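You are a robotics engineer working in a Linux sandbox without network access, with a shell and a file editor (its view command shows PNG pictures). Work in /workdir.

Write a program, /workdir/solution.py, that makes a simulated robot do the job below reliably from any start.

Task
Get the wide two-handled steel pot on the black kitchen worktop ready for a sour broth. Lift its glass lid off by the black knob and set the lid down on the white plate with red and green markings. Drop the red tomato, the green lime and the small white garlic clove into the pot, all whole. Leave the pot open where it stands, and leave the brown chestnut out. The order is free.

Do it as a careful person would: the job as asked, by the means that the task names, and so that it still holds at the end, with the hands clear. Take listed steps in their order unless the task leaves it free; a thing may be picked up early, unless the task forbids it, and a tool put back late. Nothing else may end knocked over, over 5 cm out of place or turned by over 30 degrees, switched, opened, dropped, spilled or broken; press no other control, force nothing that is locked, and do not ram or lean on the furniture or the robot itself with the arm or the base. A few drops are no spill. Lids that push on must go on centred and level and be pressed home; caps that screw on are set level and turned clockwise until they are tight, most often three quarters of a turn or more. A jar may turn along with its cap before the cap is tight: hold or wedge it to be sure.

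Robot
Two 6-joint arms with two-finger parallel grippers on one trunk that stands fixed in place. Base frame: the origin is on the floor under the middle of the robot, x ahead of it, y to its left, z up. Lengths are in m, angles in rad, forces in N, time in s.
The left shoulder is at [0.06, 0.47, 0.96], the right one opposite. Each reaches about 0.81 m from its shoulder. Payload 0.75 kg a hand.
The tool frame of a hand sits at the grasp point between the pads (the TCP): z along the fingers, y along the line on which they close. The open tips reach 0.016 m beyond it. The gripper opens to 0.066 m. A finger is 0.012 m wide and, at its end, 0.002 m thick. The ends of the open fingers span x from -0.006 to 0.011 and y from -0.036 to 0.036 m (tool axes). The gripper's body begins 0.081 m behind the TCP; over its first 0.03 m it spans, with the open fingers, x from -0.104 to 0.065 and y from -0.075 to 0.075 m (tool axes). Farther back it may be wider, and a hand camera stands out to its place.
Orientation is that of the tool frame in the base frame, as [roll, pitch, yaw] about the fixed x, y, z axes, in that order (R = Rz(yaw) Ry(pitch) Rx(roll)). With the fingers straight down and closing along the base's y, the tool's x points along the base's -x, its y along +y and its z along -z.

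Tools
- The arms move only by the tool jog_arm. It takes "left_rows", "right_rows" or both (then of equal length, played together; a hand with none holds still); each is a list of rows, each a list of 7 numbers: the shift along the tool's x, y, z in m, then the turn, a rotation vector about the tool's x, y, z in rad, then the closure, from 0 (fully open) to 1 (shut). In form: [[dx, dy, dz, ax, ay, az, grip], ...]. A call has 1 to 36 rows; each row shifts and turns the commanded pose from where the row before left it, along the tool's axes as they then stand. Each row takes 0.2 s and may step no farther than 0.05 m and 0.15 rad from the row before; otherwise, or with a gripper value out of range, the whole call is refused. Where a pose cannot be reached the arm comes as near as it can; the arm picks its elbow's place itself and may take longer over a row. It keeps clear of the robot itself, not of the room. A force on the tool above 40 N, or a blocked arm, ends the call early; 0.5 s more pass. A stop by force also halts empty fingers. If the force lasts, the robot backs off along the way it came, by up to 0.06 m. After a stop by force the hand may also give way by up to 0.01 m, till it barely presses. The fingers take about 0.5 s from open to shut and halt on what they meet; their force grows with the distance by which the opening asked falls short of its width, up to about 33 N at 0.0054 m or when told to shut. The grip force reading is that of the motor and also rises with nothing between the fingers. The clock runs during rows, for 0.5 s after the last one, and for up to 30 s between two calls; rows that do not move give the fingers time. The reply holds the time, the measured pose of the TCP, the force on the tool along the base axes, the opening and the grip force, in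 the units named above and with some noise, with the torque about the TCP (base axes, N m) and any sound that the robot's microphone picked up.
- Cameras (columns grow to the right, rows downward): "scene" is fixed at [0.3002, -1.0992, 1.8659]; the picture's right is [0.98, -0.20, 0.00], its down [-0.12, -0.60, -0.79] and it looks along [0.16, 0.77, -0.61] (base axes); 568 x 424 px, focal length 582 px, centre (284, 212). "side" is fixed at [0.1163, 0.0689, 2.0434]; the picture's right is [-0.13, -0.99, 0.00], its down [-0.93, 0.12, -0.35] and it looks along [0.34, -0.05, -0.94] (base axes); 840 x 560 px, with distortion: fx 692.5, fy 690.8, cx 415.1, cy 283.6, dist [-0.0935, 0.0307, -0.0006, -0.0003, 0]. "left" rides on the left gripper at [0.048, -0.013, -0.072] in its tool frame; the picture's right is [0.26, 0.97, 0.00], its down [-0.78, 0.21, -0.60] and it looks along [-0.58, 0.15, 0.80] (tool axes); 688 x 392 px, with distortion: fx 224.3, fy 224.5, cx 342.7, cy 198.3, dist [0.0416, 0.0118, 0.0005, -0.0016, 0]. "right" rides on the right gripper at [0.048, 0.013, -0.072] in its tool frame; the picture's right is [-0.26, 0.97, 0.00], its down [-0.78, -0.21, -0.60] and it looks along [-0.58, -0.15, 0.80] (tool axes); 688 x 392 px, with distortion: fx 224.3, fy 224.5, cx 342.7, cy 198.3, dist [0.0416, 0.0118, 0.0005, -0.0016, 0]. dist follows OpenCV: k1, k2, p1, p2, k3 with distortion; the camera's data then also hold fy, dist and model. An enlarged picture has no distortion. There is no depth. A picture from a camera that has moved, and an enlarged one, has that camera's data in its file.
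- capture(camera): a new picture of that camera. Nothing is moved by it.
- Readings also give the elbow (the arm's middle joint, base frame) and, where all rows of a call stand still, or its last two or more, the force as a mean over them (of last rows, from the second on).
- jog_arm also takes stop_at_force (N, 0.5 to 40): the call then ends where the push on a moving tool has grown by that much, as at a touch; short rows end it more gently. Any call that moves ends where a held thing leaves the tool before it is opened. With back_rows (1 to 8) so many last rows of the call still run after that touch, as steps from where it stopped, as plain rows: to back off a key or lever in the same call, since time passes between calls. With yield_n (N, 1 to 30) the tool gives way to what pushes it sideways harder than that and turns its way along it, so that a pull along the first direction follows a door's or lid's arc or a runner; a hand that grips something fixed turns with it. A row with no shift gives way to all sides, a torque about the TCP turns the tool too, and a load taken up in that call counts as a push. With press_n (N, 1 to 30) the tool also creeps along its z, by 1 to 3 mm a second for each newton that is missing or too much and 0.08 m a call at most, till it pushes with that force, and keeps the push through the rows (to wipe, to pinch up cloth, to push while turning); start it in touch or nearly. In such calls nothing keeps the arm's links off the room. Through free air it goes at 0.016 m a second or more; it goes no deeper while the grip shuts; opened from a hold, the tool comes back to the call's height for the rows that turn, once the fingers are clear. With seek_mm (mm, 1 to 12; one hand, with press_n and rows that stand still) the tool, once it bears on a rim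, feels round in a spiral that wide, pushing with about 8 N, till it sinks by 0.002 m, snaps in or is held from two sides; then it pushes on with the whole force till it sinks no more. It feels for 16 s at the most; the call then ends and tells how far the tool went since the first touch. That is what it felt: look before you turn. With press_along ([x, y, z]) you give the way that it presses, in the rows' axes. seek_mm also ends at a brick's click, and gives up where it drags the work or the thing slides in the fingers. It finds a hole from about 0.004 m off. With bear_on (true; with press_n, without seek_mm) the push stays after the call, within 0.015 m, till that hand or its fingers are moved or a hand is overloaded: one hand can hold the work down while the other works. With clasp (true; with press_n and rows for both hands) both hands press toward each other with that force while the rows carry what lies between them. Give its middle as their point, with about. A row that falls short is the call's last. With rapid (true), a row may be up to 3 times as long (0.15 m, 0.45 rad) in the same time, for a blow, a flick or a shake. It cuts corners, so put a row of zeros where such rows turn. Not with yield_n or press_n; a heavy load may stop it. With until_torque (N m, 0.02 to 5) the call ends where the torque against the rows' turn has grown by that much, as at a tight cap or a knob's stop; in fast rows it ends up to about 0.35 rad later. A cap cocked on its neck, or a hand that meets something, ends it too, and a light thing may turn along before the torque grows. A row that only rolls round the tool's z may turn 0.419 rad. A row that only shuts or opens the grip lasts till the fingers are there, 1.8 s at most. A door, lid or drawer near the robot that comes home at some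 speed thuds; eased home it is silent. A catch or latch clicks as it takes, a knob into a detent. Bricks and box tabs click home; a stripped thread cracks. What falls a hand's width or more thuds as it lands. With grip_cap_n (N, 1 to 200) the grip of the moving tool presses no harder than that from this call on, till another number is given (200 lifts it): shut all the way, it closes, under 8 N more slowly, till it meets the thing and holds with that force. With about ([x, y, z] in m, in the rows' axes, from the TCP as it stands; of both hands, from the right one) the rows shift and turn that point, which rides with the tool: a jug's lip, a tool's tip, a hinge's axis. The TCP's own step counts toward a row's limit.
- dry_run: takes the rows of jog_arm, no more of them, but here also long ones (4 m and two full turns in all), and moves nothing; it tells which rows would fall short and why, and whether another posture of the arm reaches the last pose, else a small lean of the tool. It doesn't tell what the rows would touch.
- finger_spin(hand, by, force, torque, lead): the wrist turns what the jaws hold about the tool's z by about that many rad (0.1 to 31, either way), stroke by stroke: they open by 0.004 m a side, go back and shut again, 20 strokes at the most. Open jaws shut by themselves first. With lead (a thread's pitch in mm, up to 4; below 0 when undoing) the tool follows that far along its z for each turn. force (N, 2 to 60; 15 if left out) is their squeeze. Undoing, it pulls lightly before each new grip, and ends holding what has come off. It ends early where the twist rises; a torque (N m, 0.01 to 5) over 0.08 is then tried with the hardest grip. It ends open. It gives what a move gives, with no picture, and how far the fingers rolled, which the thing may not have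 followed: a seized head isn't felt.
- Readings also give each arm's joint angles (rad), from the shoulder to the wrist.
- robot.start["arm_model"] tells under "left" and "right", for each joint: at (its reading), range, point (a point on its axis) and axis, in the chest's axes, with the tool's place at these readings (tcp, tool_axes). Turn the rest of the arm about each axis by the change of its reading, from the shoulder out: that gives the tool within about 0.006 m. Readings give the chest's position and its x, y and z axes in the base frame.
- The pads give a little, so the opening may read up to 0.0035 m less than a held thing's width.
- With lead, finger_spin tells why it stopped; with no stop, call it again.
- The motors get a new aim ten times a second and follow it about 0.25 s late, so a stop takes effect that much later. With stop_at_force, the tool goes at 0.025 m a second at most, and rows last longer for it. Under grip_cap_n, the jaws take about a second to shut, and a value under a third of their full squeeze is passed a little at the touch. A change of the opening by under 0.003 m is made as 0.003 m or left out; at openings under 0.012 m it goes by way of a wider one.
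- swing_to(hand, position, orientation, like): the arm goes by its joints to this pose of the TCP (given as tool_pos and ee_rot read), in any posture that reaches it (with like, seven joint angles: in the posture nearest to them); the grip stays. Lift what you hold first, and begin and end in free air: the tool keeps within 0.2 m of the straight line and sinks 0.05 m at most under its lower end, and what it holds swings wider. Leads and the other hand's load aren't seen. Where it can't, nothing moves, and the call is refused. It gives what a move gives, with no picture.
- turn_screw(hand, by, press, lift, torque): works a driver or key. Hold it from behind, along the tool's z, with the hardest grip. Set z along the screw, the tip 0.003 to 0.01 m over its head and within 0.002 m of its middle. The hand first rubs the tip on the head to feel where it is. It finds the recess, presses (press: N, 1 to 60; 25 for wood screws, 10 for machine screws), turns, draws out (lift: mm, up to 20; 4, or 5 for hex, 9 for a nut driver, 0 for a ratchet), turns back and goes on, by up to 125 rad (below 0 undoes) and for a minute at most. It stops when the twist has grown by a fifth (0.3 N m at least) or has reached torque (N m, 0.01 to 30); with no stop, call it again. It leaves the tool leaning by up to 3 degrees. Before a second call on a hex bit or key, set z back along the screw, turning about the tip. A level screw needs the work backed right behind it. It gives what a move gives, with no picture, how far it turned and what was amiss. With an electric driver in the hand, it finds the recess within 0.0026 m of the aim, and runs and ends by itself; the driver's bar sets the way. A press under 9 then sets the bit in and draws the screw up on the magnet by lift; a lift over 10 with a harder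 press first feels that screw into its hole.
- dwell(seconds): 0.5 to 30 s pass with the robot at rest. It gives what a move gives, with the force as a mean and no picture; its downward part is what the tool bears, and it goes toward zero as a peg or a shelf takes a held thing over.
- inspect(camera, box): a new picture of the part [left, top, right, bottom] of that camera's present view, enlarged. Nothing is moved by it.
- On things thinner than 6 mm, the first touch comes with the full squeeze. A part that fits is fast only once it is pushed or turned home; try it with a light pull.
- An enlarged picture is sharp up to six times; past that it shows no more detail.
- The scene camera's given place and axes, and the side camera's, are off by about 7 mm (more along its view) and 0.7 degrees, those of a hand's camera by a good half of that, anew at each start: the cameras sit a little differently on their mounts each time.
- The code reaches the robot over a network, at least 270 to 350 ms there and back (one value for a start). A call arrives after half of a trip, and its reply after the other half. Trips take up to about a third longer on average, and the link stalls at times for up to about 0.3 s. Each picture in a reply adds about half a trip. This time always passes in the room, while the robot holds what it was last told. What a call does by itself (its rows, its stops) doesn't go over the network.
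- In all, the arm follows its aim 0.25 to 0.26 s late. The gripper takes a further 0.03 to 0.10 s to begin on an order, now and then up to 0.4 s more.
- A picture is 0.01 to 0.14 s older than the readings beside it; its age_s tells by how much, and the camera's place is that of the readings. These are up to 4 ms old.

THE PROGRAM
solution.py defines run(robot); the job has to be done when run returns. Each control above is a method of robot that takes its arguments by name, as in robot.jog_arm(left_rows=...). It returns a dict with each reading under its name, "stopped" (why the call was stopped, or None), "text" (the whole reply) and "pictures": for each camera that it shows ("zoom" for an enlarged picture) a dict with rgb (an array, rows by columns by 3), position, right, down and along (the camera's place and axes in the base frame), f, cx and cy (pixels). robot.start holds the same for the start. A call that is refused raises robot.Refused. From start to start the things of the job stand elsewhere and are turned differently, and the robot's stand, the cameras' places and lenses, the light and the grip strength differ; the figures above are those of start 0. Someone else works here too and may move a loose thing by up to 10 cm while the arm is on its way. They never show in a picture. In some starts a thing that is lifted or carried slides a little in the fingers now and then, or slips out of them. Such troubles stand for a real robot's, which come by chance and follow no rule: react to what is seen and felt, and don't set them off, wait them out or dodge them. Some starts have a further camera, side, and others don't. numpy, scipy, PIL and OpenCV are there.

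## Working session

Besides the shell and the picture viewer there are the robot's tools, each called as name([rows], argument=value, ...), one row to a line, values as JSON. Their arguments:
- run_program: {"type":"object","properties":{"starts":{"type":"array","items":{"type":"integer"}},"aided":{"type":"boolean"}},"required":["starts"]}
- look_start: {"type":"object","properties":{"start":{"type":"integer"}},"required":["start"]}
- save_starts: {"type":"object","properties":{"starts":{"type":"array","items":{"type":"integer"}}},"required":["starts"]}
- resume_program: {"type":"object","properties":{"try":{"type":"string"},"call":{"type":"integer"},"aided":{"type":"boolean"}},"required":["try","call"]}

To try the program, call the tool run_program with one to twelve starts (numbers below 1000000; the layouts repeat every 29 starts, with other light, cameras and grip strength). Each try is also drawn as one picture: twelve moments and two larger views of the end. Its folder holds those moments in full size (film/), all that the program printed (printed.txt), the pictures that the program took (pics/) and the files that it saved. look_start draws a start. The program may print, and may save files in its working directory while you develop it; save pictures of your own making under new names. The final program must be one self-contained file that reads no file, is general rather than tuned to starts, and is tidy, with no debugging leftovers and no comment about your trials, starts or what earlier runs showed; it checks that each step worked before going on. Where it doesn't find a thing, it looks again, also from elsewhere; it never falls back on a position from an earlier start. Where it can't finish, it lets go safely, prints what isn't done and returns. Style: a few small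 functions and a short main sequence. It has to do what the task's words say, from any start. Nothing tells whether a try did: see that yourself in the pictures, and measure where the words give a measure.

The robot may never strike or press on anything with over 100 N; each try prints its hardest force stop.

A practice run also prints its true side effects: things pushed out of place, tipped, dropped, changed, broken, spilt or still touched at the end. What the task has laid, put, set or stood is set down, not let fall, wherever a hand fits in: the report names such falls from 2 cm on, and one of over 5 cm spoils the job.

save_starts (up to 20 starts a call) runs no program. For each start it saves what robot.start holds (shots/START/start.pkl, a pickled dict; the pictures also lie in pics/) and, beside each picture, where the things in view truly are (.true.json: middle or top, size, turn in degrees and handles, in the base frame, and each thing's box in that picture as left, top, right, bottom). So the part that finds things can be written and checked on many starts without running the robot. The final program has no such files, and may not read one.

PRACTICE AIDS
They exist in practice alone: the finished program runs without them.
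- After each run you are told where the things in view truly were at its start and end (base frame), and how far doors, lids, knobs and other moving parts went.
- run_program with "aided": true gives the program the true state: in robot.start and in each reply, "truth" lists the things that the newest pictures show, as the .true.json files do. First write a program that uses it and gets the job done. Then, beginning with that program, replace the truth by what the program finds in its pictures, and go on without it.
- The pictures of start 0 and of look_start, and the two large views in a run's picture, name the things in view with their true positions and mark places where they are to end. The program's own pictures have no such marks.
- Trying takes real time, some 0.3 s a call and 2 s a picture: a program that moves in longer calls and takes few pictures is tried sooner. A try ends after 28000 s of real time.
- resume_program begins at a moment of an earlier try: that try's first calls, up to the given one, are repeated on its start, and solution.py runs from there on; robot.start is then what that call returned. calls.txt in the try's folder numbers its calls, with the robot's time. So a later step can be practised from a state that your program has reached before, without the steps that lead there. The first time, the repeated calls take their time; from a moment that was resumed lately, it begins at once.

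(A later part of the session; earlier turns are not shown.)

View /tmp/ends_a.png

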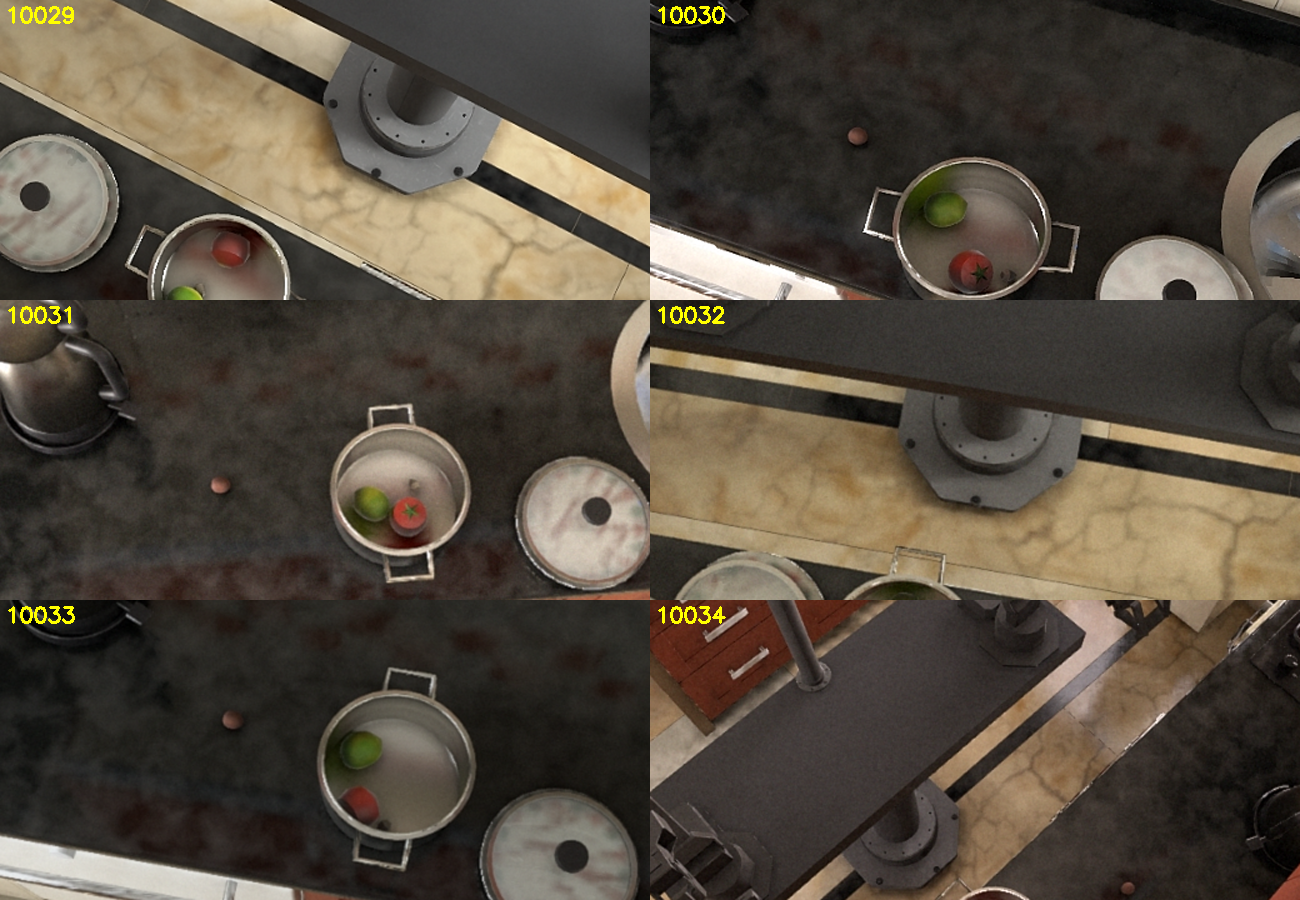

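View /tmp/ends_b.png

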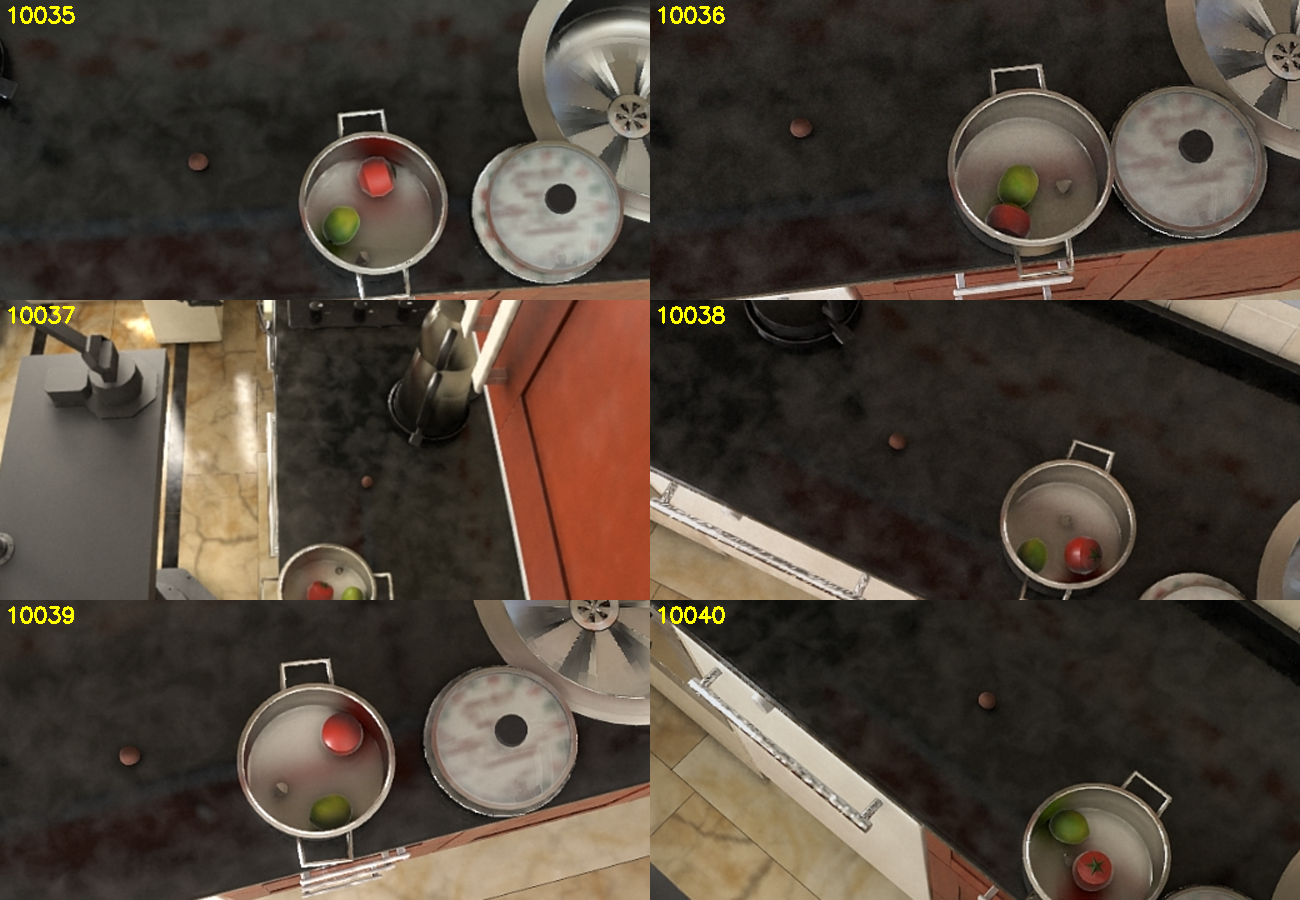

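```bash
cd /workdir; cat > /tmp/ends2.py <<'E'
import glob, cv2, numpy as np
tiles=[]
for s,(cx,cy) in {10029:(345,318),10032:(375,375),10034:(440,380),10037:(432,325),10040:(527,295)}.items():
    f=sorted(glob.glob(f'runs/042_start{s}/pics/*_side.png'))[-1]
    im=cv2.imread(f)[cy-85:cy+85,cx-85:cx+85]
    im=cv2.resize(im,(425,425),interpolation=cv2.INTER_CUBIC)
    cv2.putText(im,str(s),(5,22),0,0.7,(0,255,255),2)
    tiles.append(im)
tiles.append(tiles[0]*0)
cv2.imwrite('/tmp/ends_c.png',np.vstack([np.hstack(tiles[:3]),np.hstack(tiles[3:])]))
E
python3 /tmp/ends2.py
```

```text
(no output)
```

View /tmp/ends_c.png

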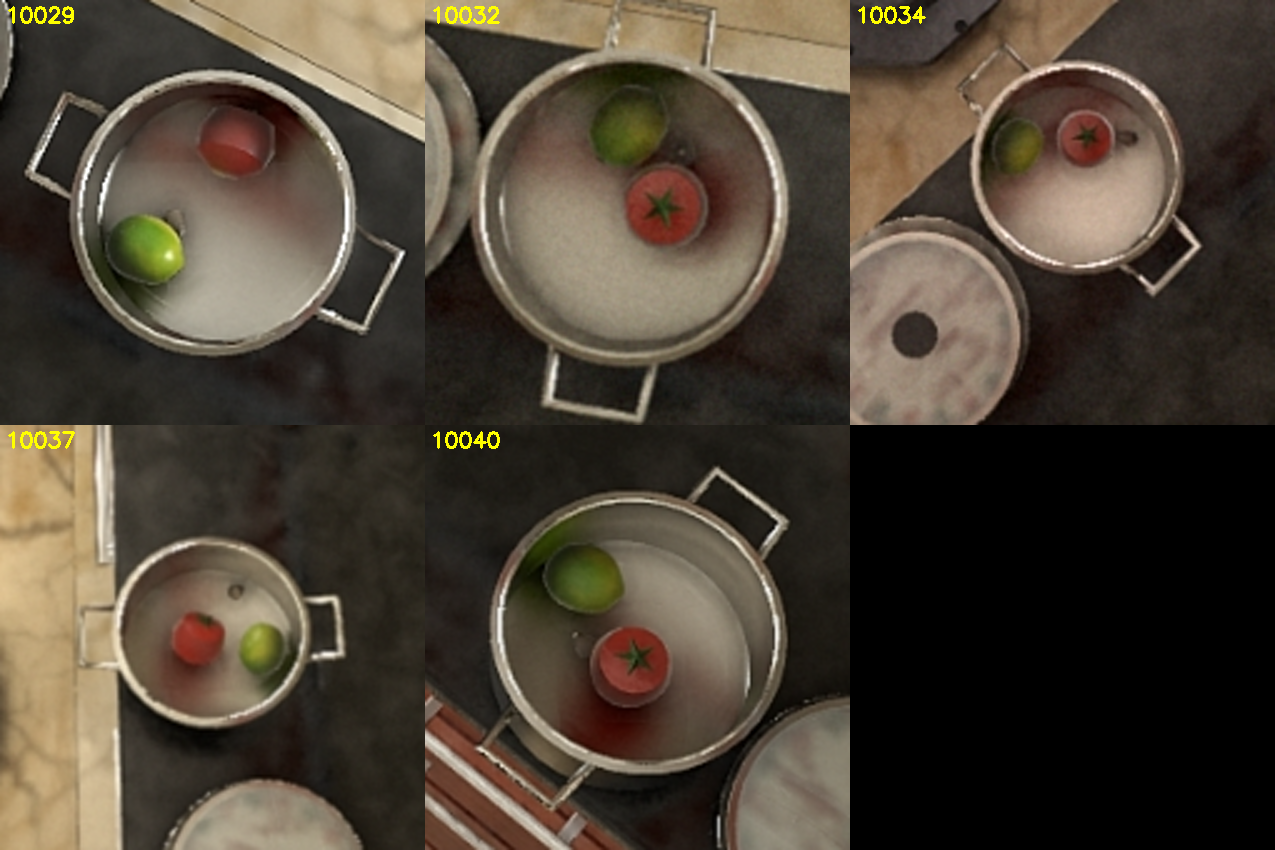

